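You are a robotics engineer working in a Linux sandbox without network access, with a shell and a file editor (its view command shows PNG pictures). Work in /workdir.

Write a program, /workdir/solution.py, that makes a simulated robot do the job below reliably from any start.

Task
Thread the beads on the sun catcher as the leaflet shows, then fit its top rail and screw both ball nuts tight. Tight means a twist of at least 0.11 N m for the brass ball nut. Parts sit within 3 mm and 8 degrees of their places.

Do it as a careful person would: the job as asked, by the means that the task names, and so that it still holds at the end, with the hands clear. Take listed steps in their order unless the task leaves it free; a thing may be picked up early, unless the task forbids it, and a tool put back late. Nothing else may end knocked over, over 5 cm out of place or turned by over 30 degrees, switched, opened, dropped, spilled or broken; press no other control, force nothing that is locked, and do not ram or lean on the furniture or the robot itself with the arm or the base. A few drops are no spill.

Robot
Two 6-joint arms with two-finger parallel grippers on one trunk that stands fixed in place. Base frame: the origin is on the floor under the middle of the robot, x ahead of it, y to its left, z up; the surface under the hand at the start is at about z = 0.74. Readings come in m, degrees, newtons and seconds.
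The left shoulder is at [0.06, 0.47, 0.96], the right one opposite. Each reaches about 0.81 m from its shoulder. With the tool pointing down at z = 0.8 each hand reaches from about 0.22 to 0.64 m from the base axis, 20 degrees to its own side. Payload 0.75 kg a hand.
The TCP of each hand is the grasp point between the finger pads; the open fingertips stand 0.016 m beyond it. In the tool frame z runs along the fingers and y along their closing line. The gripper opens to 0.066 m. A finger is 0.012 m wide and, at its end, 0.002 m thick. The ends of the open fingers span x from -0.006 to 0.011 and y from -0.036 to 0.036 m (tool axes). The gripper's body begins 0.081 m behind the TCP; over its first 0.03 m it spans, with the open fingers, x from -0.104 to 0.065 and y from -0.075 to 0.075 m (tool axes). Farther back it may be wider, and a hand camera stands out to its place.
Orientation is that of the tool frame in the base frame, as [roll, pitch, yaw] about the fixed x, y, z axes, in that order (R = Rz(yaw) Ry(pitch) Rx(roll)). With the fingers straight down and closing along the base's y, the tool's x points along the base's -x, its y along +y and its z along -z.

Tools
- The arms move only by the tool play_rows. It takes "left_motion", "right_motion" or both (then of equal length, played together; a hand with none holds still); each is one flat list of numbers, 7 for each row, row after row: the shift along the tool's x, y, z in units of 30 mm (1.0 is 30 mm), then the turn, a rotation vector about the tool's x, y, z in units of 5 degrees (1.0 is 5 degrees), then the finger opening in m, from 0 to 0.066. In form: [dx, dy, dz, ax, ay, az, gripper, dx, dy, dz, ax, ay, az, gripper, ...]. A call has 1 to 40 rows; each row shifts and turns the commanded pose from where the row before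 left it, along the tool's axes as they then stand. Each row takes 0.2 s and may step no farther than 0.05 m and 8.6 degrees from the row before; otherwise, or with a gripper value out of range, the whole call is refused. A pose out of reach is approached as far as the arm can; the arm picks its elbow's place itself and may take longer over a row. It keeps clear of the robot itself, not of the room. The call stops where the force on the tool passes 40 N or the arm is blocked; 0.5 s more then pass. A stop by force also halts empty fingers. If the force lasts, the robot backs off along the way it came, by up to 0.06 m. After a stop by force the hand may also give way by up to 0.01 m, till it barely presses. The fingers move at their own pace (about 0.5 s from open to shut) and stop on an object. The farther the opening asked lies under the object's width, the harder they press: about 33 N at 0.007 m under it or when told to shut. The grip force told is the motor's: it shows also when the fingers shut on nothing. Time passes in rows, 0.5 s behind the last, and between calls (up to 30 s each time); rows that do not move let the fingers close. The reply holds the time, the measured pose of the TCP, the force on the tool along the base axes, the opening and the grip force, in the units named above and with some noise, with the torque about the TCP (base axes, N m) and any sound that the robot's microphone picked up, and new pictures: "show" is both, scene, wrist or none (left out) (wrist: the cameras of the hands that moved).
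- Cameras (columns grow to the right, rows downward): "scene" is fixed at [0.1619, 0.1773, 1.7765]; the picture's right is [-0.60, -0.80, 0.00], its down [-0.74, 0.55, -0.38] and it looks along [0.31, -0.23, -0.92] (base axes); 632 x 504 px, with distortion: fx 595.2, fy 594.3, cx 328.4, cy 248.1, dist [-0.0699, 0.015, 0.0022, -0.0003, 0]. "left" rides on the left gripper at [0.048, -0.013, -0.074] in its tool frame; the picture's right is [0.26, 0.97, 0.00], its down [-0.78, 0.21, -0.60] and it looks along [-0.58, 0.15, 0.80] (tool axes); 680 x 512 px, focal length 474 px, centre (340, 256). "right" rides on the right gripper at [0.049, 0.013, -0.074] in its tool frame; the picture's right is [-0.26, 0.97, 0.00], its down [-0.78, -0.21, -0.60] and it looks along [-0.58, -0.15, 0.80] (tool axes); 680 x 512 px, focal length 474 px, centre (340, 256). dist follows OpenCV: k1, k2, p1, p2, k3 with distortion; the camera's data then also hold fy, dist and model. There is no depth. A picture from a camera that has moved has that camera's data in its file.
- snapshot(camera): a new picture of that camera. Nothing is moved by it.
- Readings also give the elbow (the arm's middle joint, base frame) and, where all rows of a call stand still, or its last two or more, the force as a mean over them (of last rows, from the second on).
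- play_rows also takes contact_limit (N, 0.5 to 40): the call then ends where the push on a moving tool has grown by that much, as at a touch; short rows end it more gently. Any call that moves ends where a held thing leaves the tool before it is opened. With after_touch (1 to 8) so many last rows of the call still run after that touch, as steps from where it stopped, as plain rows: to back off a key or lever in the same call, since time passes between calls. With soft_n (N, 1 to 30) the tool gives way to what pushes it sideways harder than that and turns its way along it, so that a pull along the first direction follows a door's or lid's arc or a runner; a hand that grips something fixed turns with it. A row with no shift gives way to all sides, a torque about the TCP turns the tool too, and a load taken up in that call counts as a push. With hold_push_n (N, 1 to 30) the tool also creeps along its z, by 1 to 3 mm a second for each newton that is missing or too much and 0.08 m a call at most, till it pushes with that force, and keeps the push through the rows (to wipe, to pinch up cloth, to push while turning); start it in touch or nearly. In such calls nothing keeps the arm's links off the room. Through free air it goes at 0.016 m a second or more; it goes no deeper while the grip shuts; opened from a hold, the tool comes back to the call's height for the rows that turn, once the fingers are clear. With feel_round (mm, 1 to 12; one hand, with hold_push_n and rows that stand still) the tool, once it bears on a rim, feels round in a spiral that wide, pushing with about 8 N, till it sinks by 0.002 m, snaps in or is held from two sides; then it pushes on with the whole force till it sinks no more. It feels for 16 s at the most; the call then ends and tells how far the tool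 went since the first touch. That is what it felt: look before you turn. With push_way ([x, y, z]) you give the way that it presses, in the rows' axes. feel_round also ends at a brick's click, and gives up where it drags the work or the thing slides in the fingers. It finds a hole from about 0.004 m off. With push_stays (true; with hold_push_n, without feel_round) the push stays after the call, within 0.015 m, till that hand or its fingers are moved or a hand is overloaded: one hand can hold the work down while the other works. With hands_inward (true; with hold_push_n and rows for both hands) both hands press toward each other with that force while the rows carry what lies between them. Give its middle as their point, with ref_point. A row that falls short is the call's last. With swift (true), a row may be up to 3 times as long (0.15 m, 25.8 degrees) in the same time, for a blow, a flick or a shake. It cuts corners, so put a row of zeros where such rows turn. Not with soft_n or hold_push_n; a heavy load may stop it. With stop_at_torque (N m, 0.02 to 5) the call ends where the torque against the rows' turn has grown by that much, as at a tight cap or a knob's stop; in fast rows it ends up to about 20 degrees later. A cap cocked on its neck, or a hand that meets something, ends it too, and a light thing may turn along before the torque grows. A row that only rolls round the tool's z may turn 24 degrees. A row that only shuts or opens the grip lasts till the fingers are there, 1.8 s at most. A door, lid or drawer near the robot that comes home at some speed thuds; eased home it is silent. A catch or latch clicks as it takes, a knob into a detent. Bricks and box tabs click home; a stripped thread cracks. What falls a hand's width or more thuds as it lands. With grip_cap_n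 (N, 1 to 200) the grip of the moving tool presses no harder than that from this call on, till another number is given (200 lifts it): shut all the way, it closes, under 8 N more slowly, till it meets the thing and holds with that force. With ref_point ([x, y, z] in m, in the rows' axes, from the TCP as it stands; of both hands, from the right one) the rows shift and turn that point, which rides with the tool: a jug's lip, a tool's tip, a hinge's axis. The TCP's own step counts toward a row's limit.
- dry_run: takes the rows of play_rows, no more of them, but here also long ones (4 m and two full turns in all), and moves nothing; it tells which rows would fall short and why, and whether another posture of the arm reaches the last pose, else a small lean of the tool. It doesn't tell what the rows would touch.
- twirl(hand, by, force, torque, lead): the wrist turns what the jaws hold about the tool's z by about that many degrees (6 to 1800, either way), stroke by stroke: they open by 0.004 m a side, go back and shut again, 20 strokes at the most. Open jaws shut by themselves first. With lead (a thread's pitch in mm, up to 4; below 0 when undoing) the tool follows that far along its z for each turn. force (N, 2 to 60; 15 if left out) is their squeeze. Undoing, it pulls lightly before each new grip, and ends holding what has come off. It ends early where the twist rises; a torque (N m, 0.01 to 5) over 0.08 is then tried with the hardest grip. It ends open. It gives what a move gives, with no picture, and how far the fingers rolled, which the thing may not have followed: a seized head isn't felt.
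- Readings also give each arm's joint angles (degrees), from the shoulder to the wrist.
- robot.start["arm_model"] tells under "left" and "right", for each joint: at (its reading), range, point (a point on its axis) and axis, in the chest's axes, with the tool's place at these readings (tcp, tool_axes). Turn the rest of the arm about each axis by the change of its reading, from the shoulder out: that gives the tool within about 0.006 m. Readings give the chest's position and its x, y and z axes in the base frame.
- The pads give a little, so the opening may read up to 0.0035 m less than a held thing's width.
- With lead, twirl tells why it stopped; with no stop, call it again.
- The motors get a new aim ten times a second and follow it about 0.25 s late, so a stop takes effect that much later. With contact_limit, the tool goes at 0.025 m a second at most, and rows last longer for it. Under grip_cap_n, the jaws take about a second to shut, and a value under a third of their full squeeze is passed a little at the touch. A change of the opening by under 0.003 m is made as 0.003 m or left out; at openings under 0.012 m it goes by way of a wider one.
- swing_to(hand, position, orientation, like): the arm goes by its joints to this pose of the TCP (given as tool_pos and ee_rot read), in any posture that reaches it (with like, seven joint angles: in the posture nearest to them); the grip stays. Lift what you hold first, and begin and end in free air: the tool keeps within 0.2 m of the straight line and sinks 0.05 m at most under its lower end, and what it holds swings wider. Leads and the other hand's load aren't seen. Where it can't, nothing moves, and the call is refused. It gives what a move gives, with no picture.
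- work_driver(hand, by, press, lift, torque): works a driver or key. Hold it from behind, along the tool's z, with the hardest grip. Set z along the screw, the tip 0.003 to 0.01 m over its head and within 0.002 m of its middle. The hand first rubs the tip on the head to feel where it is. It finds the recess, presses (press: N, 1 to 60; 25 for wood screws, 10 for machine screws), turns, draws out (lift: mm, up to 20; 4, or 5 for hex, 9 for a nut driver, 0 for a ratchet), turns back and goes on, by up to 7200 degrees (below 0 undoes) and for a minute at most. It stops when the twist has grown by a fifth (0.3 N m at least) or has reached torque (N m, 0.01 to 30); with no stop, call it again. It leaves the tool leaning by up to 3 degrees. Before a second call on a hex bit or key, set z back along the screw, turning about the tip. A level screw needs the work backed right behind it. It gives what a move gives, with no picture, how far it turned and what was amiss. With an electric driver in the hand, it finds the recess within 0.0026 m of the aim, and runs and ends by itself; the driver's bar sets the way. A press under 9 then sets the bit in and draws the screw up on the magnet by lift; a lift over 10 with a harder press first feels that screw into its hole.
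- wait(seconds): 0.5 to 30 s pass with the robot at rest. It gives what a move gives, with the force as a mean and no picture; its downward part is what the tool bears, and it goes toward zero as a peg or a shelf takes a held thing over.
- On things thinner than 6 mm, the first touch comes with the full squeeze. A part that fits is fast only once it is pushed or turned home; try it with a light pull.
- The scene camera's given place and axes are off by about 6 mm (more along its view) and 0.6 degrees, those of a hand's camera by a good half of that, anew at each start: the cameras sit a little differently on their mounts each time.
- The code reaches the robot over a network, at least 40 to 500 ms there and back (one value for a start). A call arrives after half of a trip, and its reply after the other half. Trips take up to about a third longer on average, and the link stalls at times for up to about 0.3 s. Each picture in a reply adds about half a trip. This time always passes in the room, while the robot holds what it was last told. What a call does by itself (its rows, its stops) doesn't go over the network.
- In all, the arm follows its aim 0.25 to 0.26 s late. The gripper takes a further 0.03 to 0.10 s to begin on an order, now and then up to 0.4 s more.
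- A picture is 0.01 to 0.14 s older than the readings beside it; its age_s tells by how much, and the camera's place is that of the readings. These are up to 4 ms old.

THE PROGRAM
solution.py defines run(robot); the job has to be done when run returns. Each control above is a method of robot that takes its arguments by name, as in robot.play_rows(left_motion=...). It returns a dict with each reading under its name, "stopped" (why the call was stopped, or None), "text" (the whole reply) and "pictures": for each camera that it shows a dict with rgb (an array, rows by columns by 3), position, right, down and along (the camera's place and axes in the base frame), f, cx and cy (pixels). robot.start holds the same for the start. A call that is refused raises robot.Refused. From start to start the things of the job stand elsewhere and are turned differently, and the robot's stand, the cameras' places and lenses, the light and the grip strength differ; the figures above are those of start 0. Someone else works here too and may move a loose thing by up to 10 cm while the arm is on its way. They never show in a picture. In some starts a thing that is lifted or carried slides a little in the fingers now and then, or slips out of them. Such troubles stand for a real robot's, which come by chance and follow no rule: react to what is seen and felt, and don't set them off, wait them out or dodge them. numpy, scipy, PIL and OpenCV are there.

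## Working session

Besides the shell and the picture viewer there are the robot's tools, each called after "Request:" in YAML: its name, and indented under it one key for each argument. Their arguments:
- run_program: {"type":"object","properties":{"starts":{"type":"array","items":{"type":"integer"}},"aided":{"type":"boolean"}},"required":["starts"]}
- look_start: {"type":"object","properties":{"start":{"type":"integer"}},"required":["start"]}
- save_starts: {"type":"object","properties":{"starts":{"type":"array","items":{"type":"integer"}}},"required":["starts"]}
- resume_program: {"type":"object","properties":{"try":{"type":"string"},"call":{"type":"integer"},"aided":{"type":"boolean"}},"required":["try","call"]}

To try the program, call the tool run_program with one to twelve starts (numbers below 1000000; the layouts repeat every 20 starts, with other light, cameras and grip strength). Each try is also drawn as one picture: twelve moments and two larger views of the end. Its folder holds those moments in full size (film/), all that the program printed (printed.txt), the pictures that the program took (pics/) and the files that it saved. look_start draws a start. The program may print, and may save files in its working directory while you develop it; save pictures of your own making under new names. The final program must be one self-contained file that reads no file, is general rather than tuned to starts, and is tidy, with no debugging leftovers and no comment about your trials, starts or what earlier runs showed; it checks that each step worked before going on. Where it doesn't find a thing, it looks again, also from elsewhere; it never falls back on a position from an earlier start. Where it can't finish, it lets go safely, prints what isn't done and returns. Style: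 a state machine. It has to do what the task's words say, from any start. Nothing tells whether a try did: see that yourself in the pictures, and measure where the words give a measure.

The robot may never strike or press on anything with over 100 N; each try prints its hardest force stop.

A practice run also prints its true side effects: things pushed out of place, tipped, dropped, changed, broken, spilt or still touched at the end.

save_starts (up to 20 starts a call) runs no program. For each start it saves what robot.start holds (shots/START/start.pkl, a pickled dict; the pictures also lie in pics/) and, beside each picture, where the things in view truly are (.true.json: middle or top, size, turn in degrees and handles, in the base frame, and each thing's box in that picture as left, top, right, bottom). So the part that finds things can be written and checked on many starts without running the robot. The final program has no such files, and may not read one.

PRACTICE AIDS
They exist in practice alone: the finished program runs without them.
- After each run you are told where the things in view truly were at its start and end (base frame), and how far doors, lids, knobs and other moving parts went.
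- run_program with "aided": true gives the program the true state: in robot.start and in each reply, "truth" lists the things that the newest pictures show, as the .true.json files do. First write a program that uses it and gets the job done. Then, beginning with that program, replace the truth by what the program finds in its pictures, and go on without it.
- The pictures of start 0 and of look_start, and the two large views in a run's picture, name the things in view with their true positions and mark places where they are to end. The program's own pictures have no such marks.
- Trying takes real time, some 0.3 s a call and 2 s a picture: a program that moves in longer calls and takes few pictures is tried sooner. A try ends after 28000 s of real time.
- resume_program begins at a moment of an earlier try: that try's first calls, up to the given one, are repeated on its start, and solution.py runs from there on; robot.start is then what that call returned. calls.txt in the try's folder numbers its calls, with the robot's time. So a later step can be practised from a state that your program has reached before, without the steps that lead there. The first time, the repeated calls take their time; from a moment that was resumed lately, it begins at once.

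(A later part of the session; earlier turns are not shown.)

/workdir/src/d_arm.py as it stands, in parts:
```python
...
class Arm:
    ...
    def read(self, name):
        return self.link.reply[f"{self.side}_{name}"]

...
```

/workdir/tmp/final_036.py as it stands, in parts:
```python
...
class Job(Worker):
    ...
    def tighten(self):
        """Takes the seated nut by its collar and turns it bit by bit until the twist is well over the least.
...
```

```bash
cd /workdir && ls runs/036_start56 && cat runs/036_start56/printed.txt && sed -n 940,1140p runs/036_start56/calls.txt | cut -c1-170 | awk 'NR%1==0' | head -150; ls runs/036_start56/pics | tail -60 | tr '\n' ' '; cat tmp/pm.py
```

```text
calls.txt
film
film.png
pics
printed.txt
solution.py
Setback: the yellow bead isn't where it was.
The nut at 88 mm took a twist of 0.21 N m.
Setback: the nut isn't to be seen on its stud.
Setback: the frame isn't to be seen.
Setback: the frame isn't to be seen.
Setback: the frame isn't to be seen.
Setback: the frame isn't to be seen.
Setback: the frame isn't to be seen.
Setback: the frame isn't to be seen.
Setback: the frame isn't to be seen.
Setback: the frame isn't to be seen.
Setback: the frame isn't to be seen.
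Not done: twist at -88 mm
940 1733.9 s play_rows
941 1735.7 s play_rows
942 1737.8 s play_rows
943 1741.0 s play_rows
944 1741.9 s play_rows
945 1743.9 s play_rows
946 1746.1 s play_rows
947 1747.9 s play_rows
948 1749.7 s play_rows
949 1751.5 s play_rows
950 1753.1 s play_rows
951 1756.1 s play_rows
952 1757.0 s play_rows
953 1759.0 s play_rows
954 1761.5 s play_rows
955 1763.4 s play_rows
956 1765.2 s play_rows
957 1767.0 s play_rows
958 1768.6 s play_rows
959 1771.6 s play_rows
960 1773.7 s play_rows
961 1776.3 s play_rows
962 1778.1 s play_rows
963 1779.9 s play_rows
964 1781.8 s play_rows
965 1783.4 s play_rows
966 1786.5 s play_rows
967 1787.3 s play_rows
968 1789.3 s play_rows
969 1794.1 s play_rows
970 1797.3 s play_rows
971 1800.5 s play_rows
972 1803.7 s play_rows
973 1805.3 s play_rows
974 1808.4 s play_rows
975 1810.4 s play_rows
976 1814.8 s play_rows
977 1818.0 s play_rows
978 1821.2 s play_rows
979 1824.5 s play_rows
980 1826.1 s play_rows
981 1829.2 s play_rows
982 1830.0 s play_rows
983 1832.0 s play_rows
984 1836.5 s play_rows
985 1839.7 s play_rows
986 1843.1 s play_rows
987 1846.3 s play_rows
988 1847.9 s play_rows
989 1850.9 s play_rows
990 1851.8 s play_rows
991 1853.8 s play_rows
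992 1857.7 s play_rows
993 1859.3 s play_rows
994 1860.9 s play_rows
995 1862.8 s play_rows
996 1863.7 s play_rows
997 1865.7 s play_rows
998 1867.5 s play_rows
999 1868.4 s play_rows
1000 1870.2 s play_rows
1001 1872.0 s play_rows
1002 1873.7 s play_rows
1003 1874.5 s play_rows
1004 1875.3 s play_rows
1005 1877.3 s play_rows
1006 1878.3 s play_rows
1007 1879.3 s play_rows
1008 1880.3 s play_rows
1009 1881.3 s play_rows
1010 1882.3 s play_rows
1011 1883.3 s play_rows
1012 1884.3 s play_rows
1013 1885.3 s play_rows
1014 1886.3 s play_rows
1015 1887.3 s play_rows
1016 1888.3 s play_rows
1017 1889.3 s play_rows
1018 1890.3 s play_rows
1019 1891.3 s play_rows
1020 1892.3 s play_rows
1021 1893.3 s play_rows
1022 1894.3 s play_rows
1023 1895.3 s play_rows
1024 1896.3 s play_rows
1025 1897.3 s play_rows
1026 1898.3 s play_rows
1027 1899.3 s play_rows
1028 1900.3 s play_rows
1029 1901.3 s play_rows
1030 1902.9 s play_rows
1031 1904.7 s play_rows
1032 1906.3 s play_rows
1033 1908.4 s play_rows
1034 1909.8 s play_rows
1035 1914.6 s play_rows
1036 1915.4 s swing_to
1037 1917.6 s play_rows
1038 1923.8 s play_rows
1039 1930.8 s play_rows
1040 1936.6 s play_rows
1041 1942.7 s play_rows
1042 1947.3 s play_rows
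1043 1948.7 s play_rows
1044 1950.3 s play_rows
1045 1951.2 s swing_to
1046 1953.4 s play_rows
1047 1959.4 s play_rows
1048 1965.9 s play_rows
1049 1971.9 s play_rows
1050 1978.1 s play_rows
1051 1983.2 s play_rows
1052 1984.6 s play_rows
1053 1986.2 s play_rows
1054 1987.0 s swing_to
1055 1989.2 s play_rows
1056 1995.3 s play_rows
1057 2002.0 s play_rows
1058 2008.0 s play_rows
1059 2014.0 s play_rows
1060 2018.6 s play_rows
1061 2020.0 s play_rows
1062 2021.6 s play_rows
1063 2022.4 s swing_to
1064 2024.6 s play_rows
1065 2030.6 s play_rows
1066 2037.2 s play_rows
1067 2042.3 s play_rows
1068 2048.4 s play_rows
1069 2053.4 s play_rows
1070 2054.8 s play_rows
1071 2056.4 s play_rows
1072 2057.2 s swing_to
1073 2059.4 s play_rows
1074 2065.3 s play_rows
1075 2071.7 s play_rows
1076 2077.6 s play_rows
1077 2083.7 s play_rows
1078 2088.6 s play_rows
1079 2090.2 s play_rows
1080 2091.8 s play_rows
1081 2092.6 s swing_to
1082 2094.8 s play_rows
1083 2101.0 s play_rows
1084 2108.0 s play_rows
1085 2113.9 s play_rows
1086 2120.0 s play_rows
1087 2124.9 s play_rows
1088 2126.4 s play_rows
1089 2128.0 s play_rows
856_right.json 856_right.png 863_right.json 863_right.png 864_right.json 864_right.png 867_right.json 867_right.png 870_right.json 870_right.png 877_right.json 877_right.png 878_right.json 878_right.png 886_right.json 886_right.png 887_right.json 887_right.png 894_right.json 894_right.png 895_right.json 895_right.png 902_right.json 902_right.png 903_right.json 903_right.png 910_right.json 910_right.png 911_right.json 911_right.png 918_right.json 918_right.png 919_right.json 919_right.png 927_right.json 927_right.png 928_right.json 928_right.png 935_right.json 935_right.png 936_right.json 936_right.png 940_right.json 940_right.png 942_right.json 942_right.png 945_right.json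 945_right.png 948_right.json 948_right.png 951_right.json 951_right.png 982_right.json 982_right.png 983_right.json 983_right.png 992_right.json 992_right.png 993_right.json 993_right.png import glob,os,sys,cv2,numpy as np
r=sys.argv[1]; cols=int(sys.argv[2]); sc=float(sys.argv[3])
tiles=[]
for n in sys.argv[4:]:
    p=glob.glob(f'runs/{r}/pics/{int(n):03d}_*.png')[0]
    im=cv2.resize(cv2.imread(p)[::-1,::-1],None,fx=sc,fy=sc,interpolation=cv2.INTER_AREA)
    cv2.putText(im,os.path.basename(p)[:-4],(5,20),0,0.6,(0,0,255),2)
    tiles.append(im)
while len(tiles)%cols: tiles.append(tiles[0]*0)
cv2.imwrite('tmp/a.png',np.vstack([np.hstack(tiles[i:i+cols]) for i in range(0,len(tiles),cols)]))
```

```bash
cd /workdir && ls runs/036_start56/pics | grep png | sed 's/_.*//' | sort -n | awk '$1>700' | tr '\n' ' '; echo; python - <<'E'
import json,glob
for n in [993,1069,1100,1105]:
    for p in glob.glob(f'runs/036_start56/pics/{n:03d}_*.json'):
        print(n,open(p).read()[:500])
E
```

```text
701 710 719 722 723 724 731 734 739 740 748 753 758 759 760 774 782 787 792 793 795 803 808 813 814 821 825 830 831 832 846 850 855 856 863 864 867 870 877 878 886 887 894 895 902 903 910 911 918 919 927 928 935 936 940 942 945 948 951 982 983 992 993 1000 1001 1008 1009 1016 1017 1025 1026 1032 1033 1040 1041 1047 1048 1055 1056 1060 1063 1066 1069 1100 1105 1106 1107 1108 1109 1114 1115 1117 1118 1119 1124 1125 1126 1127 1128 1133 1134 1135 1136 1137 1142 1143 1145 1146 1147 1152 1153 1154 1155 1156 1161 1162 1163 1164 1165 1170 1171 1172 1174 1175 1180 1181 1182 1183 1184 
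993 {"position": [0.4002, -0.0146, 0.9775], "right": [0.1315, -0.9907, 0.0336], "down": [-0.8002, -0.086, 0.5935], "along": [-0.5852, -0.1049, -0.804], "f": 473.9, "cx": 340.0, "cy": 256.0, "age_s": 0.042}
1069 {"position": [0.3962, -0.015, 0.9711], "right": [0.1273, -0.9905, 0.051], "down": [-0.7925, -0.0707, 0.6057], "along": [-0.5964, -0.1175, -0.7941], "f": 473.9, "cx": 340.0, "cy": 256.0, "age_s": 0.037}
1100 {"position": [0.3791, -0.0592, 0.9745], "right": [-0.7871, -0.6164, 0.0243], "down": [-0.4967, 0.6565, 0.5676], "along": [-0.3658, 0.4347, -0.8229], "f": 473.9, "cx": 340.0, "cy": 256.0, "age_s": 0.028}
1105 {"position": [0.2309, -0.274, 1.0959], "right": [-0.6175, 0.7864, -0.0097], "down": [0.6033, 0.4816, 0.6356], "along": [0.5046, 0.3867, -0.772], "f": 473.9, "cx": 340.0, "cy": 256.0, "age_s": 0.041}
```

```bash
cd /workdir && rm -f tmp/a.png && python tmp/pm.py 036_start56 3 0.7 863 951 982 993 1026 1056 1066 1069 1100
```

```text
(no output)
```

View /workdir/tmp/a.png

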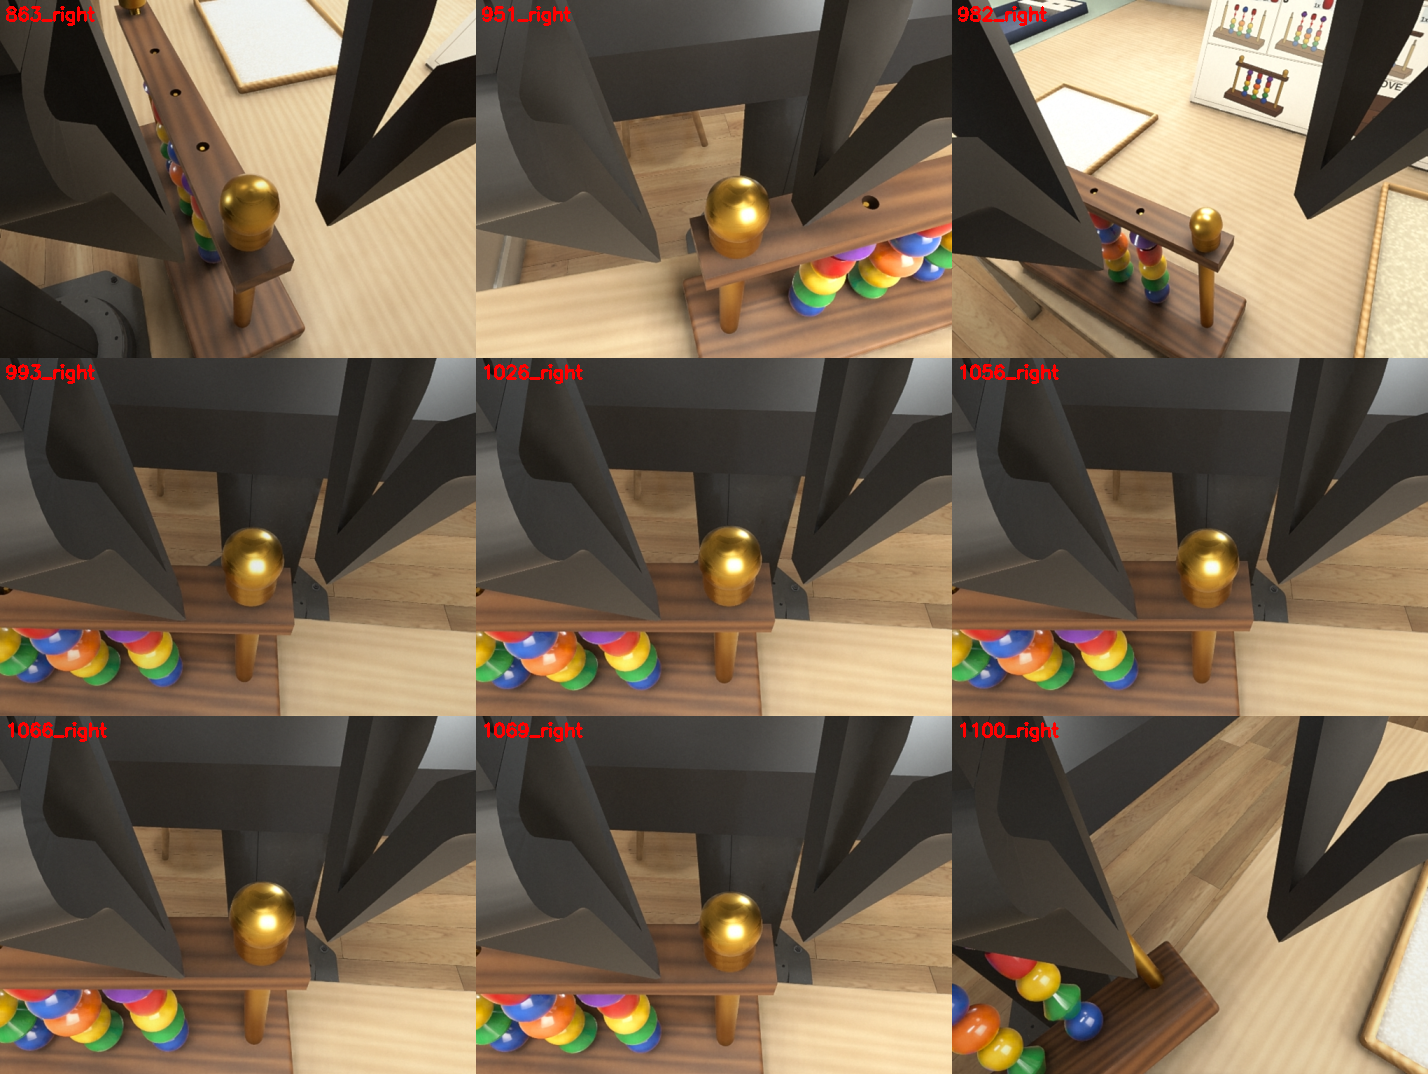

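```bash
cd /workdir && cat > solution.py <<'E'
def run(robot):
    for k in range(24):
        r = robot.play_rows(right_motion=[0, 0, 0, 0, 0, 0.5, 0.0, 0, 0, 0, 0, 0, 0, 0.0], show="wrist")
        frame = [t for t in r["truth"] if "frame" in str(t)[:80] or "base" in str(t)[:80]] if isinstance(r["truth"], list) else r["truth"]
        print(k, r["right_moment"], r["right_contact_force"], r["right_opening"], r["right_tool_pos"], str(frame)[:200])
E
python - <<'E'
import json,glob
p=sorted(glob.glob('/workdir/shots/*/pics/*.true.json')+glob.glob('/workdir/shots/*/*.true.json'))[0]
print(p, open(p).read()[:900])
E
cat t36.py; cat src/c_vision.py
```

```text
/workdir/shots/0/pics/000_left.true.json {"time_s": 0.0, "things": [{"name": "sun catcher frame", "centre": [0.582, -0.07, 0.812], "size": [0.22, 0.07, 0.144], "yaw": -94.0, "tilt": 0, "foot_top_z": [0.74, 0.884], "box": [108, 264, 246, 451]}, {"name": "big blue round bead", "centre": [0.572, 0.186, 0.755], "size": [0.023, 0.023, 0.02], "yaw": 157.0, "tilt": 0, "foot_top_z": [0.745, 0.765], "box": [392, 310, 417, 335]}, {"name": "big green bicone bead", "centre": [0.449, 0.019, 0.75], "size": [0.024, 0.024, 0.02], "yaw": -25.0, "tilt": 0, "foot_top_z": [0.74, 0.76], "box": [211, 150, 244, 181]}, {"name": "big yellow round bead", "centre": [0.455, -0.215, 0.75], "size": [0.023, 0.023, 0.02], "yaw": 106.0, "tilt": 0, "foot_top_z": [0.74, 0.76]}, {"name": "big red barrel bead", "centre": [0.544, -0.284, 0.755], "size": [0.02, 0.02, 0.02], "yaw": 140.0, "tilt": 0, "foot_top_z": [0.745, 0.765]}, {"name": "big purple bicone bead", "c
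import glob,pickle,numpy as np
np.set_printoptions(precision=1,suppress=True,linewidth=220)
for r in sorted(glob.glob('runs/02[5-7]*')+glob.glob('runs/032*')):
    try: log=pickle.load(open(r+'/log.pkl','rb'))
    except Exception as e: continue
    seq=[];out=[]
    for i,e in enumerate(log):
        for tag,what,data in e['notes']:
            if tag=='nut': seq.append(np.array(data['pose'][1]))
            if tag=='tight' and seq:
                d=(seq[-1]-seq[0])*1e3; rr=np.hypot(seq[0][0]-.06,seq[0][1]+.47)
                out.append(f"r={rr:.3f} at {seq[0][:2]*1e3} drift {d[:2]} n={len(seq)}"); seq=[]
    print(r[5:],' | '.join(out), [ (np.round(w[2],3) if len(w)>2 and w[2] is not None and not np.isscalar(w[2]) and False else '') for e in log for t,w,d in e['notes'] if t=='xx'])


# ------------------------------------------------------------------ vision

class View:
    """One picture of a hand camera, with the camera's and the tool's pose."""

    def __init__(self, arm, picture):
        self.arm, self.joints, self.opening = arm, arm.joints, arm.opening
        self.rgb = np.ascontiguousarray(picture["rgb"])
        self.image = self.rgb.astype(np.float32)
        self.size = np.array(self.rgb.shape[1::-1])
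        self.focal = picture["f"]
        self.centre = np.array([picture["cx"], picture["cy"]]) - 0.5
        self.locate()
        self.blocked = np.zeros(self.rgb.shape[:2], np.uint8)
        for finger in finger_shape(self.opening, -52):
            self.block(self.tool.out(finger.points))
        for side in (1, -1):
            knuckle = slab((50, 50, 20), -52, 0) + [-2 * MM, side * (self.opening / 2 + 31 * MM), 0]
            self.block(self.tool.out(knuckle))

    def locate(self):
        """Takes the poses from the arm's calibration as it now stands."""
        self.tool = self.arm.tool_at(self.joints)
        self.camera = self.tool @ self.arm.mount()

    def block(self, points, margin=2):
        """Marks the picture of a convex body as hidden."""
        hull = cv2.convexHull(np.clip(self.project(points), -5000, 5000).astype(np.float32)).round().astype(np.int32)
        cv2.fillConvexPoly(self.blocked, hull, 1)
        cv2.polylines(self.blocked, [hull], True, 1, 2 * margin + 1)

    def project(self, points):
        local = self.camera.into(points)
        return local[..., :2] / np.maximum(local[..., 2:], 2 * MM) * self.focal + self.centre

    def sample(self, layer, pixels):
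        """A layer's values at an array of pixels."""
        shape = pixels.shape[:-1]
        grid = pixels.reshape(-1, shape[-1], 2).astype(np.float32)
        values = cv2.remap(layer, grid, None, cv2.INTER_LINEAR, borderMode=cv2.BORDER_REPLICATE)
        return values.reshape(shape + layer.shape[2:])

    def table_colour(self):
        """The colour that the table's wood has in this picture."""
        colours = self.image[::6, ::6][self.blocked[::6, ::6] == 0]
        r, g, b = colours.T
        wood = colours[(g > 0.78 * r) & (g < r) & (b > 0.65 * g) & (b < 0.92 * g) & (g > 100)]
        return np.median(wood, axis=0) if len(wood) > 100 else np.array([205.0, 180.0, 145.0])

    def shows(self, pixels):
        """Which pixels lie in the picture and aren't hidden."""
        inside = np.all((pixels > 2) & (pixels < self.size - 3), axis=-1)
        at = np.clip(pixels.round(), 0, self.size - 1).astype(int)
        return inside & (self.blocked[at[..., 1], at[..., 0]] == 0)


Outline = namedtuple("Outline", "points pixels normals piece")
Fit = namedtuple("Fit", "pose info found expected")


def outline_of(view, shape, pose, gap):
    """Samples, gap pixels apart, of the edges that a shape should show in a view."""
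    eye = pose.into(view.camera.p)
    parts, hulls = [], {}
    for index, solid in enumerate(shape):
        if not solid.sight[0] < unit(eye - solid.points.mean(axis=0))[2] <= solid.sight[1]:
            continue
        points = solid.points
        depth = view.camera.into(pose.out(points))[:, 2]
        if depth.max() < 20 * MM:
            continue
        if depth.min() < 10 * MM:
            near, far = depth < 10 * MM, np.argmax(depth)
            share = (10 * MM - depth[near]) / (depth[far] - depth[near])
            points = points.copy()
            points[near] += (points[far] - points[near]) * share[:, None]
            depth = np.maximum(depth, 10 * MM)
        pixels = view.project(pose.out(points))
        corners = cv2.convexHull(pixels.astype(np.float32), returnPoints=False)[:, 0]
        following = np.roll(corners, -1)
        sides = pixels[following] - pixels[corners]
        spans = np.maximum(length(sides), 1e-9)
        normals = np.c_[sides[:, 1], -sides[:, 0]] / spans[:, None]
        if solid.hides:
            hulls[index] = normals, np.sum(pixels[corners] * normals, axis=1), depth.min()
        run = np.r_[0, np.cumsum(spans)]
        marks = np.arange(gap / 2, run[-1], gap)
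        k = np.searchsorted(run, marks) - 1
        share = (marks - run[k]) / spans[k]
        a, b = corners[k], following[k]
        deep = share * depth[a] / (share * depth[a] + (1 - share) * depth[b])
        spots = points[a] + (points[b] - points[a]) * deep[:, None]
        rows = np.c_[spots, pixels[a] + sides[k] * share[:, None], normals[k], np.full(len(k), index)]
        parts.append(rows[spots[:, 2] > solid.trust])
    rows = np.vstack(parts) if parts else np.zeros((0, 8))
    rows = rows[view.shows(rows[:, 3:5])]
    flat = np.array([solid.mark for solid in shape])
    for index, (normals, offsets, nearest) in hulls.items():
        outside = np.max(rows[:, 3:5] @ normals.T - offsets, axis=1) > 2.5
        in_front = view.camera.into(pose.out(rows[:, :3]))[:, 2] < nearest
        rows = rows[outside | in_front | (rows[:, 7] == index) | flat[rows[:, 7].astype(int)]]
    return Outline(rows[:, :3], rows[:, 3:5], rows[:, 5:7], rows[:, 7].astype(int))


def find_edges(view, shape, outline, reach):
    """The best edge within reach pixels of each sample, and its weight."""
    steps = np.arange(-reach - 3, reach + 3.01, 0.5)
    along = outline.normals[:, ::-1] * [-1, 1]
    line = outline.pixels[:, None] + outline.normals[:, None] * steps[:, None]
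    colours = sum(view.sample(view.image, line + along[:, None] * side) for side in (-1.2, 0, 1.2)) / 3
    tones = np.array([solid.tone for solid in shape])[outline.piece]
    kernel = np.array([[0.35, 0.8, 1, 0.7, 0, -0.7, -1, -0.8, -0.35]]) / 2.85
    fall = cv2.filter2D(np.einsum("nsc,nc->ns", colours, tones), -1, kernel)[:, 5:-5]
    steps = steps[5:-5]
    best = np.argmax(fall[:, 1:-1] * np.exp(-0.5 * (steps[1:-1] / reach) ** 2), axis=1) + 1
    before, peak, after = (fall[np.arange(len(best)), best + k] for k in (-1, 0, 1))
    offset = steps[best] + 0.25 * np.clip((before - after) / np.minimum(before - 2 * peak + after, -1e-6), -1, 1)
    edges = outline.pixels + outline.normals * offset[:, None]
    good = (peak >= before) & (peak >= after) & (peak > 8) & view.shows(edges)
    return edges, good * np.clip(peak / 30, 0, 1)


def fit_shape(view, shape, prior, covariance, reaches, start=None, gap=4.0):
    """Fits a shape's pose to the edges in a view, given a prior pose and its covariance.

    found and expected count, per piece, the samples that met an edge and those in view.
    A seventh unknown lets all edges lie a little outside or inside the outline.
    """
    stiffness = np.zeros((7, 7))
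    stiffness[:6, :6], stiffness[6, 6] = np.linalg.inv(covariance), 1 / 0.3 ** 2
    step = np.r_[prior.step_to(start) if start else np.zeros(6), 0.0]
    for reach in reaches:
        outline = outline_of(view, shape, prior.nudged(step[:6]), gap)
        if not len(outline.piece):
            return Fit(prior, np.zeros((6, 6)), *np.zeros((2, len(shape))))
        edges, weights = find_edges(view, shape, outline, reach)
        for round_ in range(4):
            pose = prior.nudged(step[:6])
            scale = max(0.7, reach / (1.5 + 1.3 * round_))
            points = pose.out(outline.points)
            local = view.camera.into(points)
            miss = np.sum((view.project(points) - edges) * outline.normals, axis=1) + step[6]
            slope = np.c_[outline.normals, -np.sum(outline.normals * local[:, :2], axis=1) / local[:, 2]]
            slope = slope * (view.focal / local[:, 2:]) @ view.camera.R.T
            rates = np.c_[np.radians(np.cross(points - pose.p, slope)), slope * MM, np.ones(len(miss))]
            weight = weights / (1 + (miss / scale) ** 2) ** 2 / (1.5 * scale) ** 2
            info = rates.T @ (rates * weight[:, None])
            step -= np.linalg.solve(info + stiffness, rates.T @ (weight * miss) + stiffness @ step)
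    info = info[:6, :6] - np.outer(info[:6, 6], info[6, :6]) / (info[6, 6] + stiffness[6, 6])
    found = np.bincount(outline.piece, (weights > 0) & (abs(miss) < 1.3), len(shape))
    return Fit(prior.nudged(step[:6]), info, found, np.bincount(outline.piece, minlength=len(shape)))


def support(fit, pieces=slice(None), least=12):
    """The share of a fit's visible outline that lies on edges."""
    return fit.found[pieces].sum() / max(fit.expected[pieces].sum(), least)


def level_grid(x_range, y_range, z, cell):
    x, y = np.meshgrid(np.arange(*x_range, cell), np.arange(*y_range, cell), indexing="ij")
    return np.stack([x, y, np.full_like(x, z)], axis=-1)


def box_kernel(size, yaw, cell, extent):
    """A picture of a rectangle of this size, turned by yaw, with soft edges."""
    n = int(extent / cell)
    offsets = level_grid((-n, n + 1), (-n, n + 1), 0.0, 1.0) * cell @ turn_z(yaw)
    depth = np.min(np.array(size) / 2 - abs(offsets[..., :2]), axis=-1)
    return np.clip(depth / cell + 0.5, 0, 1).astype(np.float32)


class Plan:
    """What some views show at one height, as seen from above. Colours are told in shares of the table's."""

    # Lowest and highest hue, least saturation and least brightness.
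    PAINTS = {"red": (-14, 13, 0.33, 0.45), "orange": (17, 31, 0.62, 0.62), "gold": (35, 58, 0.52, 0.3),
              "green": (90, 160, 0.25, 0.15), "blue": (200, 245, 0.3, 0.15), "purple": (255, 305, 0.22, 0.15)}

    def __init__(self, views, z, cell=2 * MM, x_range=(0.14, 0.78), y_range=(-0.66, 0.52)):
        self.cell, self.grid = cell, level_grid(x_range, y_range, z, cell)
        pixels = [view.project(self.grid) for view in views]
        self.shown = np.array([view.shows(at) for view, at in zip(views, pixels)])
        self.seen = self.shown.any(axis=0)
        colours = np.float32([view.sample(cv2.GaussianBlur(view.image, (0, 0), 1.0), at) / view.table_colour()
                              for view, at in zip(views, pixels)])
        self.r, self.g, self.b = np.moveaxis(colours, -1, 0)
        hsv = [cv2.cvtColor(layer * np.float32([0.8, 0.7, 0.55]), cv2.COLOR_RGB2HSV) for layer in colours]
        hue, self.saturation, self.value = np.moveaxis(hsv, -1, 0)
        self.hue = (hue + 30) % 360 - 30

    def share(self, masks):
        """For each cell, the share of the views that show it in which it is masked."""
        return np.float32((masks & self.shown).sum(axis=0) / np.maximum(self.shown.sum(axis=0), 1))

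    @property
    def walnut(self):
        r, g, b = self.r, self.g, self.b
        return (g < 0.76) & (r > 1.07 * g) & (r < 1.7 * g) & (b > 0.7 * g) & (r > 0.2)

    def painted(self, paint):
        low, high, saturation, value = self.PAINTS[paint]
        return self.shown & (self.hue > low) & (self.hue < high) & (self.saturation > saturation) & (self.value > value)

    def density(self, paint):
        """How much of a bead-sized patch around each cell has this paint."""
        return cv2.GaussianBlur(self.share(self.painted(paint)), (0, 0), 6 * MM / self.cell)

    def boxes(self, masks, size, yaws, rim, count=1, least=0.55):
        """The likeliest poses of a rectangle that the masks fill, with none of them in a rim around it."""
        evidence = (2 * self.share(masks) - 1) * self.seen
        extent = length(np.add(size, 2 * rim)) / 2
        scores = []
        for yaw in yaws:
            inner = box_kernel(size, yaw, self.cell, extent)
            band = box_kernel(np.add(size, 2 * rim), yaw, self.cell, extent) - inner
            scores.append(cv2.filter2D(evidence, -1, inner / inner.sum() - 0.6 * band / band.sum(),
                                       borderType=cv2.BORDER_CONSTANT))
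        scores, poses = np.array(scores), []
        while len(poses) < count and scores.max() > least:
            k, i, j = np.unravel_index(np.argmax(scores), scores.shape)
            poses.append(upright(self.grid[i, j], yaws[k]))
            scores[:, length(self.grid - self.grid[i, j]) < 0.06] = 0
        return poses
```

```bash
cd /workdir && cat > solution.py <<'E'
def run(robot):
    for k in range(24):
        r = robot.play_rows(right_motion=[0, 0, 0, 0, 0, 0.5, 0.0, 0, 0, 0, 0, 0, 0, 0.0], show="wrist")
        truth = r.get("truth")
        things = truth["things"] if isinstance(truth, dict) and "things" in truth else truth
        try:
            frame = [(t["centre"], t["yaw"], t["tilt"]) for t in things if "frame" in t["name"]]
        except Exception:
            frame = str(truth)[:200]
        print(k, r["right_moment"], r["right_contact_force"], r["right_opening"], r["right_tool_pos"], frame)
E
```

```text
(no output)
```

Request:
resume_program:
  try: "036_start56"
  call: 1005
  aided: true

```text
start 56: the program ran to its end; ended at 1902 s after 24 calls; force stops 0; side effects: sc nut0 is still touched; picture: runs/037_start56/film.png
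truly, at the start (base frame, m): sun catcher frame middle [0.484, -0.152, 0.812], turned -15.0 degrees; big blue round bead middle [0.5, 0.01, 0.75], turned -53.0 degrees; big green bicone bead middle [0.421, 0.101, 0.75], turned -114.0 degrees; big yellow round bead middle [0.47, -0.26, 0.75], turned 16.0 degrees; big red barrel bead middle [0.529, -0.338, 0.755], turned -4.0 degrees; big purple bicone bead middle [0.565, 0.16, 0.755], turned 64.0 degrees; big green bicone bead middle [0.41, -0.391, 0.755], turned 51.0 degrees; big yellow round bead middle [0.624, 0.276, 0.75], turned -177.0 degrees; big orange round bead middle [0.565, -0.259, 0.75], turned -156.0 degrees; big blue round bead middle [0.57, 0.091, 0.755], turned 133.0 degrees; big red barrel bead middle [0.478, -0.393, 0.755], turned 24.0 degrees; big blue round bead middle [0.426, 0.003, 0.75], turned 26.0 degrees; big green bicone bead middle [0.412, 0.257, 0.75], turned -28.0 degrees; big yellow round bead middle [0.475, 0.107, 0.755], turned 8.0 degrees; big red barrel bead middle [0.577, 0.225, 0.755], turned 77.0 degrees; big purple bicone bead middle [0.442, -0.521, 0.755], turned 20.0 degrees
truly, at the end (base frame, m): sun catcher frame middle [0.303, -0.099, 0.811], turned -118.0 degrees; big blue round bead middle [0.304, -0.099, 0.831], turned -103.0 degrees; big green bicone bead middle [0.285, -0.134, 0.791], turned 127.0 degrees; big yellow round bead middle [0.322, -0.064, 0.812], turned 27.0 degrees; big red barrel bead middle [0.284, -0.134, 0.831], turned -27.0 degrees; big purple bicone bead middle [0.284, -0.134, 0.851], turned -86.0 degrees; big green bicone bead middle [0.304, -0.098, 0.771], turned 5.0 degrees; big yellow round bead middle [0.304, -0.099, 0.791], turned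 141.0 degrees; big orange round bead middle [0.304, -0.099, 0.811], turned 36.0 degrees; big blue round bead middle [0.322, -0.064, 0.772], turned 89.0 degrees; big red barrel bead middle [0.322, -0.064, 0.832], turned -47.0 degrees; big blue round bead middle [0.285, -0.133, 0.771], turned 21.0 degrees; big green bicone bead middle [0.322, -0.064, 0.792], turned 117.0 degrees; big yellow round bead middle [0.285, -0.134, 0.811], turned 10.0 degrees; big red barrel bead middle [0.304, -0.099, 0.851], turned -47.0 degrees; big purple bicone bead middle [0.322, -0.064, 0.852], turned 36.0 degrees
.4, -1.8, -0.2] 0.0157 [0.3462, -0.0246, 0.8939] [([0.35, -0.108, 0.812], -86.0, 0)]
2 [0.28, 0.07, 0.16] [-1.0, -0.9, 0.0] 0.0157 [0.3462, -0.0243, 0.8938] [([0.35, -0.108, 0.812], -86.0, 0)]
3 [0.2, 0.0, 0.16] [-0.9, -3.4, -0.1] 0.0157 [0.3459, -0.0242, 0.8939] [([0.35, -0.108, 0.812], -86.0, 1)]
4 [0.33, 0.01, 0.17] [-2.2, -3.6, 0.1] 0.0157 [0.3449, -0.0245, 0.8941] [([0.35, -0.108, 0.812], -86.0, 1)]
5 [0.12, 0.09, 0.19] [1.9, 0.0, 0.0] 0.0157 [0.3471, -0.0241, 0.8934] [([0.351, -0.108, 0.812], -86.0, 0)]
6 [0.39, -0.01, 0.24] [-0.5, -1.3, -0.2] 0.0157 [0.3465, -0.0241, 0.8938] [([0.35, -0.108, 0.812], -86.0, 0)]
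7 [0.27, 0.03, 0.24] [0.4, -1.5, -0.3] 0.0157 [0.3464, -0.0241, 0.8938] [([0.35, -0.108, 0.812], -86.0, 0)]
8 [0.24, -0.02, 0.28] [0.8, -2.5, -0.8] 0.0157 [0.3464, -0.0241, 0.8938] [([0.35, -0.108, 0.812], -86.0, 1)]
9 [0.44, -0.06, 0.25] [-1.0, -2.7, -1.6] 0.0157 [0.346, -0.0241, 0.8942] [([0.35, -0.108, 0.812], -86.0, 1)]
10 [0.25, -0.04, 0.24] [-1.6, -4.4, 0.5] 0.0157 [0.3462, -0.0245, 0.8941] [([0.347, -0.108, 0.812], -88.0, 1)]
11 [0.36, -0.05, 0.18] [1.3, -2.3, -0.3] 0.0157 [0.3476, -0.0252, 0.8935] [([0.344, -0.109, 0.812], -91.0, 0)]
12 [0.19, 0.01, 0.21] [0.9, -0.7, 0.2] 0.0157 [0.3476, -0.0256, 0.8935] [([0.34, -0.109, 0.812], -93.0, 0)]
13 [0.21, -0.03, 0.22] [1.9, 0.2, 0.5] 0.0157 [0.348, -0.0256, 0.8934] [([0.336, -0.109, 0.812], -96.0, 0)]
14 [0.24, -0.12, 0.19] [-1.1, -3.4, -0.4] 0.0157 [0.3479, -0.0258, 0.8934] [([0.333, -0.109, 0.812], -97.0, 0)]
15 [0.06, 0.09, 0.31] [1.3, 0.0, 1.1] 0.0157 [0.3484, -0.0253, 0.8934] [([0.332, -0.108, 0.812], -99.0, 0)]
16 [0.26, -0.16, 0.18] [0.4, -2.6, -2.2] 0.0157 [0.3483, -0.0256, 0.8934] [([0.328, -0.108, 0.812], -101.0, 0)]
17 [0.33, -0.14, 0.24] [-0.4, -3.0, -3.9] 0.0157 [0.3481, -0.026, 0.8934] [([0.324, -0.108, 0.812], -103.0, 0)]
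18 [0.04, 0.08, 0.23] [1.5, 1.1, 3.2] 0.0157 [0.3482, -0.0261, 0.8933] [([0.322, -0.107, 0.812], -105.0, 0)]
19 [0.33, -0.17, 0.23] [-1.0, -5.3, -4.6] 0.0157 [0.3479, -0.0266, 0.8934] [([0.318, -0.106, 0.812], -108.0, 0)]
20 [0.13, -0.03, 0.23] [0.8, -0.4, 0.3] 0.0157 [0.3482, -0.0266, 0.8934] [([0.315, -0.105, 0.812], -110.0, 0)]
21 [0.35, -0.3, 0.27] [-2.6, -4.3, -0.2] 0.0157 [0.3483, -0.0266, 0.8934] [([0.312, -0.104, 0.812], -112.0, 0)]
22 [0.33, -0.28, 0.2] [-1.8, -4.7, 1.5] 0.0157 [0.3483, -0.0266, 0.8935] [([0.311, -0.103, 0.812], -113.0, 0)]
23 [-0.01, -0.07, 0.08] [1.0, 1.0, 3.2] 0.0157 [0.3482, -0.0259, 0.8934] [([0.303, -0.099, 0.811], -118.0, 0)]
```

```bash
cd /workdir && cp tmp/final_036.py solution.py
ls runs/037_start56/pics | grep png | tr '\n' ' '; head -3 runs/037_start56/printed.txt; python t36.py 2>&1 | cut -c1-170 | head -40; cat lib.py; cat src/dev.py
```

```text
1075_right.png 1076_right.png 1077_right.png 1078_right.png 1079_right.png 1080_right.png 1081_right.png 1082_right.png 1083_right.png 1084_right.png 1085_right.png 1086_right.png 1087_right.png 1088_right.png 1089_right.png 1090_right.png 1091_right.png 1092_right.png 1093_right.png 1094_right.png 1095_right.png 1096_right.png 1097_right.png 1098_right.png 0 [0.2, 0.01, 0.01] [-0.8, -1.6, -0.2] 0.0157 [0.3466, -0.0246, 0.8939] [([0.351, -0.108, 0.812], -86.0, 0)]
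1 [0.25, 0.01, 0.09] [-1.4, -1.8, -0.2] 0.0157 [0.3462, -0.0246, 0.8939] [([0.35, -0.108, 0.812], -86.0, 0)]
2 [0.28, 0.07, 0.16] [-1.0, -0.9, 0.0] 0.0157 [0.3462, -0.0243, 0.8938] [([0.35, -0.108, 0.812], -86.0, 0)]
025_start1 r=0.535 at [312.2   1.7] drift [-47.6 -49.8] n=382 | r=0.497 at [ 421.3 -128.8] drift [-1.9 -4.9] n=23 []
025_start2 r=0.509 at [317.6 -31.5] drift [28.3 -7.6] n=363 | r=0.365 at [ 319.5 -213.6] drift [-2.3 -1.8] n=63 []
025_start3 r=0.514 at [261.8   2.6] drift [-4.   0.4] n=27 | r=0.366 at [ 273.7 -172.5] drift [-2.3 -0.4] n=25 []
025_start4 r=0.362 at [ 288.1 -188.6] drift [-4.6 -3.3] n=37 | r=0.510 at [291.8 -16. ] drift [-13.3  -0. ] n=38 []
025_start6 r=0.557 at [ 490.2 -116.8] drift [-4.4 -4.1] n=32 | r=0.551 at [354.2  -3.6] drift [-11.2 -14.2] n=56 []
025_start7 r=0.518 at [ 425.5 -102.2] drift [ -9.6 -12.2] n=31 | r=0.496 at [267.4 -19.8] drift [-3.3 -6.6] n=34 []
026_start10 r=0.521 at [412.2 -85.8] drift [ -3.3 -12.2] n=28 | r=0.449 at [237.6 -57.7] drift [0.3 0.5] n=27 []
026_start11 r=0.541 at [ 477.2 -126.1] drift [-1.3 -3.4] n=25 | r=0.541 at [344.9  -9.7] drift [-14.3  -5. ] n=36 []
026_start12 r=0.535 at [302.    6.9] drift [2.3 4.5] n=29 | r=0.393 at [ 308.3 -164.8] drift [ 0.7 -2.4] n=24 []
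026_start13  []
026_start8 r=0.521 at [423.  -96.3] drift [-2.3 -5.7] n=29 | r=0.476 at [256.7 -36.9] drift [ 0.1 -2.2] n=24 []
026_start9 r=0.525 at [ 450.8 -118.7] drift [-1.  -3.9] n=24 | r=0.528 at [315.5  -8.5] drift [-1.9 -3.4] n=24 []
027_start13 r=0.520 at [407.7 -82.8] drift [ 0.7 -0.5] n=27 | r=0.525 at [262.   14.9] drift [3.1 8.2] n=29 []
027_start14 r=0.513 at [270.7  -2.4] drift [-2.8  1. ] n=29 | r=0.362 at [ 274.1 -177.7] drift [ 0.9 -0.7] n=24 []
027_start15 r=0.406 at [ 347.7 -183.9] drift [ 2.5 -0.1] n=25 | r=0.546 at [349.9  -7.9] drift [3.4 2.3] n=27 []
027_start16 r=0.413 at [ 363.6 -189.5] drift [-2.5 -2.1] n=24 | r=0.540 at [351.  -15.4] drift [-1.7 -0.1] n=25 []
027_start17 r=0.518 at [ 430.7 -108.1] drift [-4.7 -8.5] n=30 | r=0.506 at [281.7 -15.1] drift [-0.7 -2.8] n=24 []
027_start18 r=0.532 at [300.5   4.3] drift [0.  0.5] n=27 | r=0.403 at [ 327.8 -169.2] drift [-2.6 -1.9] n=24 []
027_start19 r=0.508 at [267.7  -6.8] drift [0.8 2.1] n=26 | r=0.352 at [ 260.9 -181.3] drift [ 2.8 -0.6] n=25 []
032_start20 r=0.415 at [ 352.9 -175.5] drift [ 1.3 -2.4] n=27 | r=0.546 at [343.1  -2.6] drift [2.4 9. ] n=34 []
032_start21 r=0.530 at [314.7  -5.2] drift [-0.6 -1. ] n=25 | r=0.533 at [ 455.  -111.4] drift [-4.2 -6.1] n=27 []
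032_start22 r=0.505 at [317.8 -35.2] drift [3.3 2.2] n=26 | r=0.366 at [ 316.1 -208.9] drift [0.5 0.2] n=27 []
032_start23 r=0.514 at [266.1   1.3] drift [0.1 0.6] n=24 | r=0.364 at [ 273.9 -175.2] drift [ 2.3 -1.3] n=24 []
032_start24 r=0.363 at [ 293.  -191.6] drift [ 0.5 -1. ] n=27 | r=0.510 at [293.  -16.5] drift [-2.3 -0.1] n=25 []
032_start25 r=0.523 at [428.4 -98.9] drift [-4.3 -7. ] n=32 | r=0.502 at [272.9 -15.2] drift [ 0.2 -1.7] n=25 []
032_start26 r=0.562 at [ 488.3 -105.9] drift [-1.7 -3.4] n=38 | r=0.570 at [360.8  14.1] drift [-3.6 -0.2] n=50 []
032_start27 r=0.516 at [ 423.1 -103.5] drift [-3.2 -7.7] n=29 | r=0.495 at [268.4 -21.5] drift [1.9 3.4] n=25 []
032_start28 r=0.524 at [423.3 -92.5] drift [ -8.1 -13.3] n=36 | r=0.492 at [261.7 -21.1] drift [0.5 1.7] n=25 []
032_start29 r=0.526 at [ 452.7 -119.8] drift [-2.2 -4.5] n=36 | r=0.528 at [317.3  -8.8] drift [-3.  -2.1] n=26 []
032_start30 r=0.506 at [401.8 -96.6] drift [ -5.4 -11.7] n=33 | r=0.489 at [246.3 -17.4] drift [0.2 0.9] n=25 []
032_start31 r=0.538 at [ 478.8 -133. ] drift [-2.7 -5.5] n=27 | r=0.539 at [349.3 -15. ] drift [-8.4 -3.8] n=32 []
import glob, pickle, os, sys, time
for _f in sorted(glob.glob('/workdir/src/[a-z]_*.py')): exec(compile(open(_f).read(), _f, 'exec'))
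from mont import mont
VERBOSE=[False]
def note(tag,*what,**data):
    if VERBOSE[0]: print(tag,*what)
np.set_printoptions(suppress=True, linewidth=200, precision=2)
class FakeRobot:
    Refused = KeyError
    def __init__(self, start): self.start = start
def overlay(view, items, scale=2, crop=None):
    im = cv2.resize(view.rgb[..., ::-1], None, fx=scale, fy=scale, interpolation=cv2.INTER_CUBIC).copy()
    bl = cv2.resize(view.blocked, None, fx=scale, fy=scale, interpolation=cv2.INTER_NEAREST)
    cv2.drawContours(im, cv2.findContours(bl, cv2.RETR_LIST, cv2.CHAIN_APPROX_NONE)[0], -1, (0, 0, 200), 1)
    for shape, pose in items:
        o = outline_of(view, shape, pose, 4)
        if not len(o.piece): continue
        e, w = find_edges(view, shape, o, 2.5)
        for u, ee, ww in zip(o.pixels, e, w):
            cv2.circle(im, tuple(int(v) for v in ((u + .5) * scale - .5) * 4), 5, (0, 255, 0) if ww > 0 and length(u - ee) < 1.3 else (255, 0, 255), -1, cv2.LINE_AA, 2)
    if crop is not None:
        (x, y), r = crop; x = int(np.clip(x, r, 680 - r)); y = int(np.clip(y, r, 512 - r))
        im = im[(y - r) * scale:(y + r) * scale, (x - r) * scale:(x + r) * scale]
    return im[::-1, ::-1]
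class Run:
    def __init__(self, name):
        self.dir = sorted(glob.glob(f'/workdir/runs/{name}'))[-1]
        self.log = pickle.load(open(self.dir + '/log.pkl', 'rb'))
        self.link = Link(FakeRobot(self.log[0].get('first', self.log[0]['reply'])))
        self.arms = [Arm(self.link, 'left'), Arm(self.link, 'right')]
        self.cal = Calibration(self.arms)
    def at(self, i, state=None):
        self.link.reply = r = self.log[i]['reply']
        st = self.log[i if state is None else state].get('state')
        if st:
            for a in self.arms: a.errors = st['errors'][a.side]
            self.cal.place = st['place']
        return r
    def view(self, i, state=None, side=None):
        r = dict(self.at(i, state)); side = side or [k for k in r['pictures'] if k != 'scene'][0]
        r['pictures'] = {side: dict(r['pictures'][side], rgb=cv2.imread(self.file(i, side))[..., ::-1])}
        self.link.reply = r
        return self.arms[side == 'right'].look()
    def file(self, i, side):
        return sorted(glob.glob(f'{self.dir}/pics/*_{side}.png'), key=lambda f: int(os.path.basename(f).split('_')[0]))[sum(side in e['reply']['pictures'] for e in self.log[:i])]
    def noted(self, tag):
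        return [(i, n[1], n[2]) for i, e in enumerate(self.log) for n in e['notes'] if n[0] == tag]
def unplain(x): return Pose(x[1], x[2])
def joint_log(R, arm):
    """per call: (index, commanded joints, measured joints)"""
    out = []; R.at(0); cmd = arm.reading
    for i, e in enumerate(R.log):
        R.at(i)
        if e['control'] == 'swing_to' and e['args']['hand'] == arm.side:
            cmd = Pose(np.array(e['args']['position']), Rotation.from_euler('xyz', e['args']['orientation'], True).as_matrix())
        elif e['args'].get(arm.side + '_motion'):
            for row in np.reshape(e['args'][arm.side + '_motion'], (-1, 7)):
                cmd = Pose(cmd.out(row[:3] * .03), cmd.R @ turn(row[3:6] * 5))
            if e['reply']['stopped']: cmd = arm.reading
        else: continue
        out.append((i, arm.linkage.inverse(cmd), arm.joints))
    return out
def torques(arm):
    q = arm.joints; P = arm.linkage.forward(q); F = np.array(arm.read('contact_force')); M = np.array(arm.read('moment'))
    t = []
    for k in range(6):
        s = P.step_to(arm.linkage.forward(q + np.eye(6)[k] * .01)) / np.radians(.01)
        t.append(np.radians(s[:3]) @ M + s[3:] * MM @ F)
    return np.array(t)
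def load_job(name, call=None):
    import io
    R = Run(name); C = pickle.load(open(R.dir + '/ckpt.pkl', 'rb'))
    call = max(k for k in C if call is None or k <= call)
    class U(pickle.Unpickler):
        def persistent_load(self, k): return R.link if k == "link" else globals()[k]
    job = Job.__new__(Job); job.__dict__.update(U(io.BytesIO(C[call][1])).load())
    for part in job.room.loose + job.room.mounted: part.__init__(part.kind, part.pose)
    job.calibration.shape = job.room.frame_shape(job.room.mounted)
    R.link.reply = R.log[min(call, len(R.log) - 1)]['reply']
    return R, job, C[call][0]
def draw_room(room, extra=(), name='tmp/a.png'):
    im = np.full((700, 1100, 3), 255, np.uint8)
    px = lambda p: (int(500 - p[1] * 1000), int(800 - p[0] * 1000))
    for b in room.balls():
        if b[2] < .8: cv2.circle(im, px(b), int(b[3] * 1000), (120, 120, 120), 1)
    for p in room.loose:
        cv2.putText(im, p.kind[:3], px(p.pose.p), 0, .4, (200, 0, 0))
        cv2.line(im, px(p.pose.p), px(p.pose.p + p.pose.axis * .03), (0, 0, 255), 2)
    for p in extra: cv2.circle(im, px(p), 3, (0, 160, 0), -1)
    cv2.imwrite(name, im)
import re, pickle, sys, time, traceback, copy
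np.set_printoptions(suppress=True, linewidth=200, precision=2, legacy="1.25")
LOG, JOB, NOTES = [], [], open('notes.txt', 'w')
def strip(reply):
    r = dict(reply); r["pictures"] = {k: {a: b for a, b in v.items() if a != "rgb"} for k, v in (reply.get("pictures") or {}).items()}
    return r
def state():
    if not JOB or not hasattr(JOB[0], "calibration"): return None
    c = JOB[0].calibration
    return dict(errors={a.side: a.errors.copy() for a in c.arms}, place=c.place.copy())
_call = Link.call
def call(self, control, **arguments):
    LOG[-1]["state"] = state()
    stack = [f.name for f in traceback.extract_stack()[:-1] if f.filename.endswith("solution.py")]
    try: reply = _call(self, control, **arguments)
    except Trouble as t:
        print("REFUSED", t); raise
    LOG.append(dict(control=control, args=arguments, reply=strip(reply), stack=stack, notes=[]))
    if reply.get("stopped"): note("stopped", reply["stopped"])
    return reply
Link.call = call
def note(tag, *what, **data):
    LOG[-1]["notes"].append((tag, what, data))
    print(f"[{len(LOG) - 1} {LOG[-1]['reply']['clock']:.0f}s]", tag, re.sub(r"(\.\d{3})\d+", r"\1", " ".join(map(str, what))), file=NOTES, flush=True)
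def truth(name):
    return [t for t in LOG[-1]["reply"].get("truth", []) if name in t["name"]]
CKPT = {}
def dumps(x):
    import io
    class P(pickle.Pickler):
        def persistent_id(self, o):
            if o is JOB[0].link: return "link"
            if isinstance(o, type) and globals().get(o.__name__) is o and o.__module__ == Pose.__module__: return o.__name__
    f = io.BytesIO(); P(f).dump(x); return f.getvalue()
def loads(b, link):
    import io
    class U(pickle.Unpickler):
        def persistent_load(self, k): return link if k == "link" else globals()[k]
    return U(io.BytesIO(b)).load()
def checkpoint(job, state):
    n = len(LOG) - 1 + int(FLAGS.get("call", 0))
    CKPT.setdefault(n, (state.__name__, dumps(job.__dict__), dumps(LOG[0].get("first", LOG[0]["reply"]))))
    pickle.dump(CKPT, open("ckpt.pkl", "wb"))
    return n
_init = Job.__init__
def init(self, robot):
    JOB.append(self); _init(self, robot)
    if "layers" in FLAGS: self.todo = self.todo[:int(FLAGS["layers"])] + self.todo[5:]
Job.__init__ = init
_run = run
def run(robot):
    LOG.append(dict(control="start", args={}, reply=strip(robot.start), stack=[], notes=[]))
    t0 = time.process_time()
    try:
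        if "RESUME" in globals():
            job = Job.__new__(Job); JOB.append(job); link = Link(robot)
            job.__dict__.update(loads(RESUME[1], link))
            for part in job.room.loose + job.room.mounted: part.__init__(part.kind, part.pose)
            LOG[0]["first"] = loads(RESUME[2], link)
            job.resumed = FLAGS.get("state", RESUME[0]); job.work()
        else: _run(robot)
    except Exception: traceback.print_exc(file=sys.stdout)
    LOG[-1]["state"] = state()
    print("cpu", round(time.process_time() - t0), "calls", len(LOG))
    def plain(x):
        if isinstance(x, Pose): return ("Pose", x.p, x.R)
        if isinstance(x, dict): return {k: plain(v) for k, v in x.items()}
        if isinstance(x, (list, tuple)): return [plain(v) for v in x]
        return x
    pickle.dump(plain(LOG), open("log.pkl", "wb"))
```

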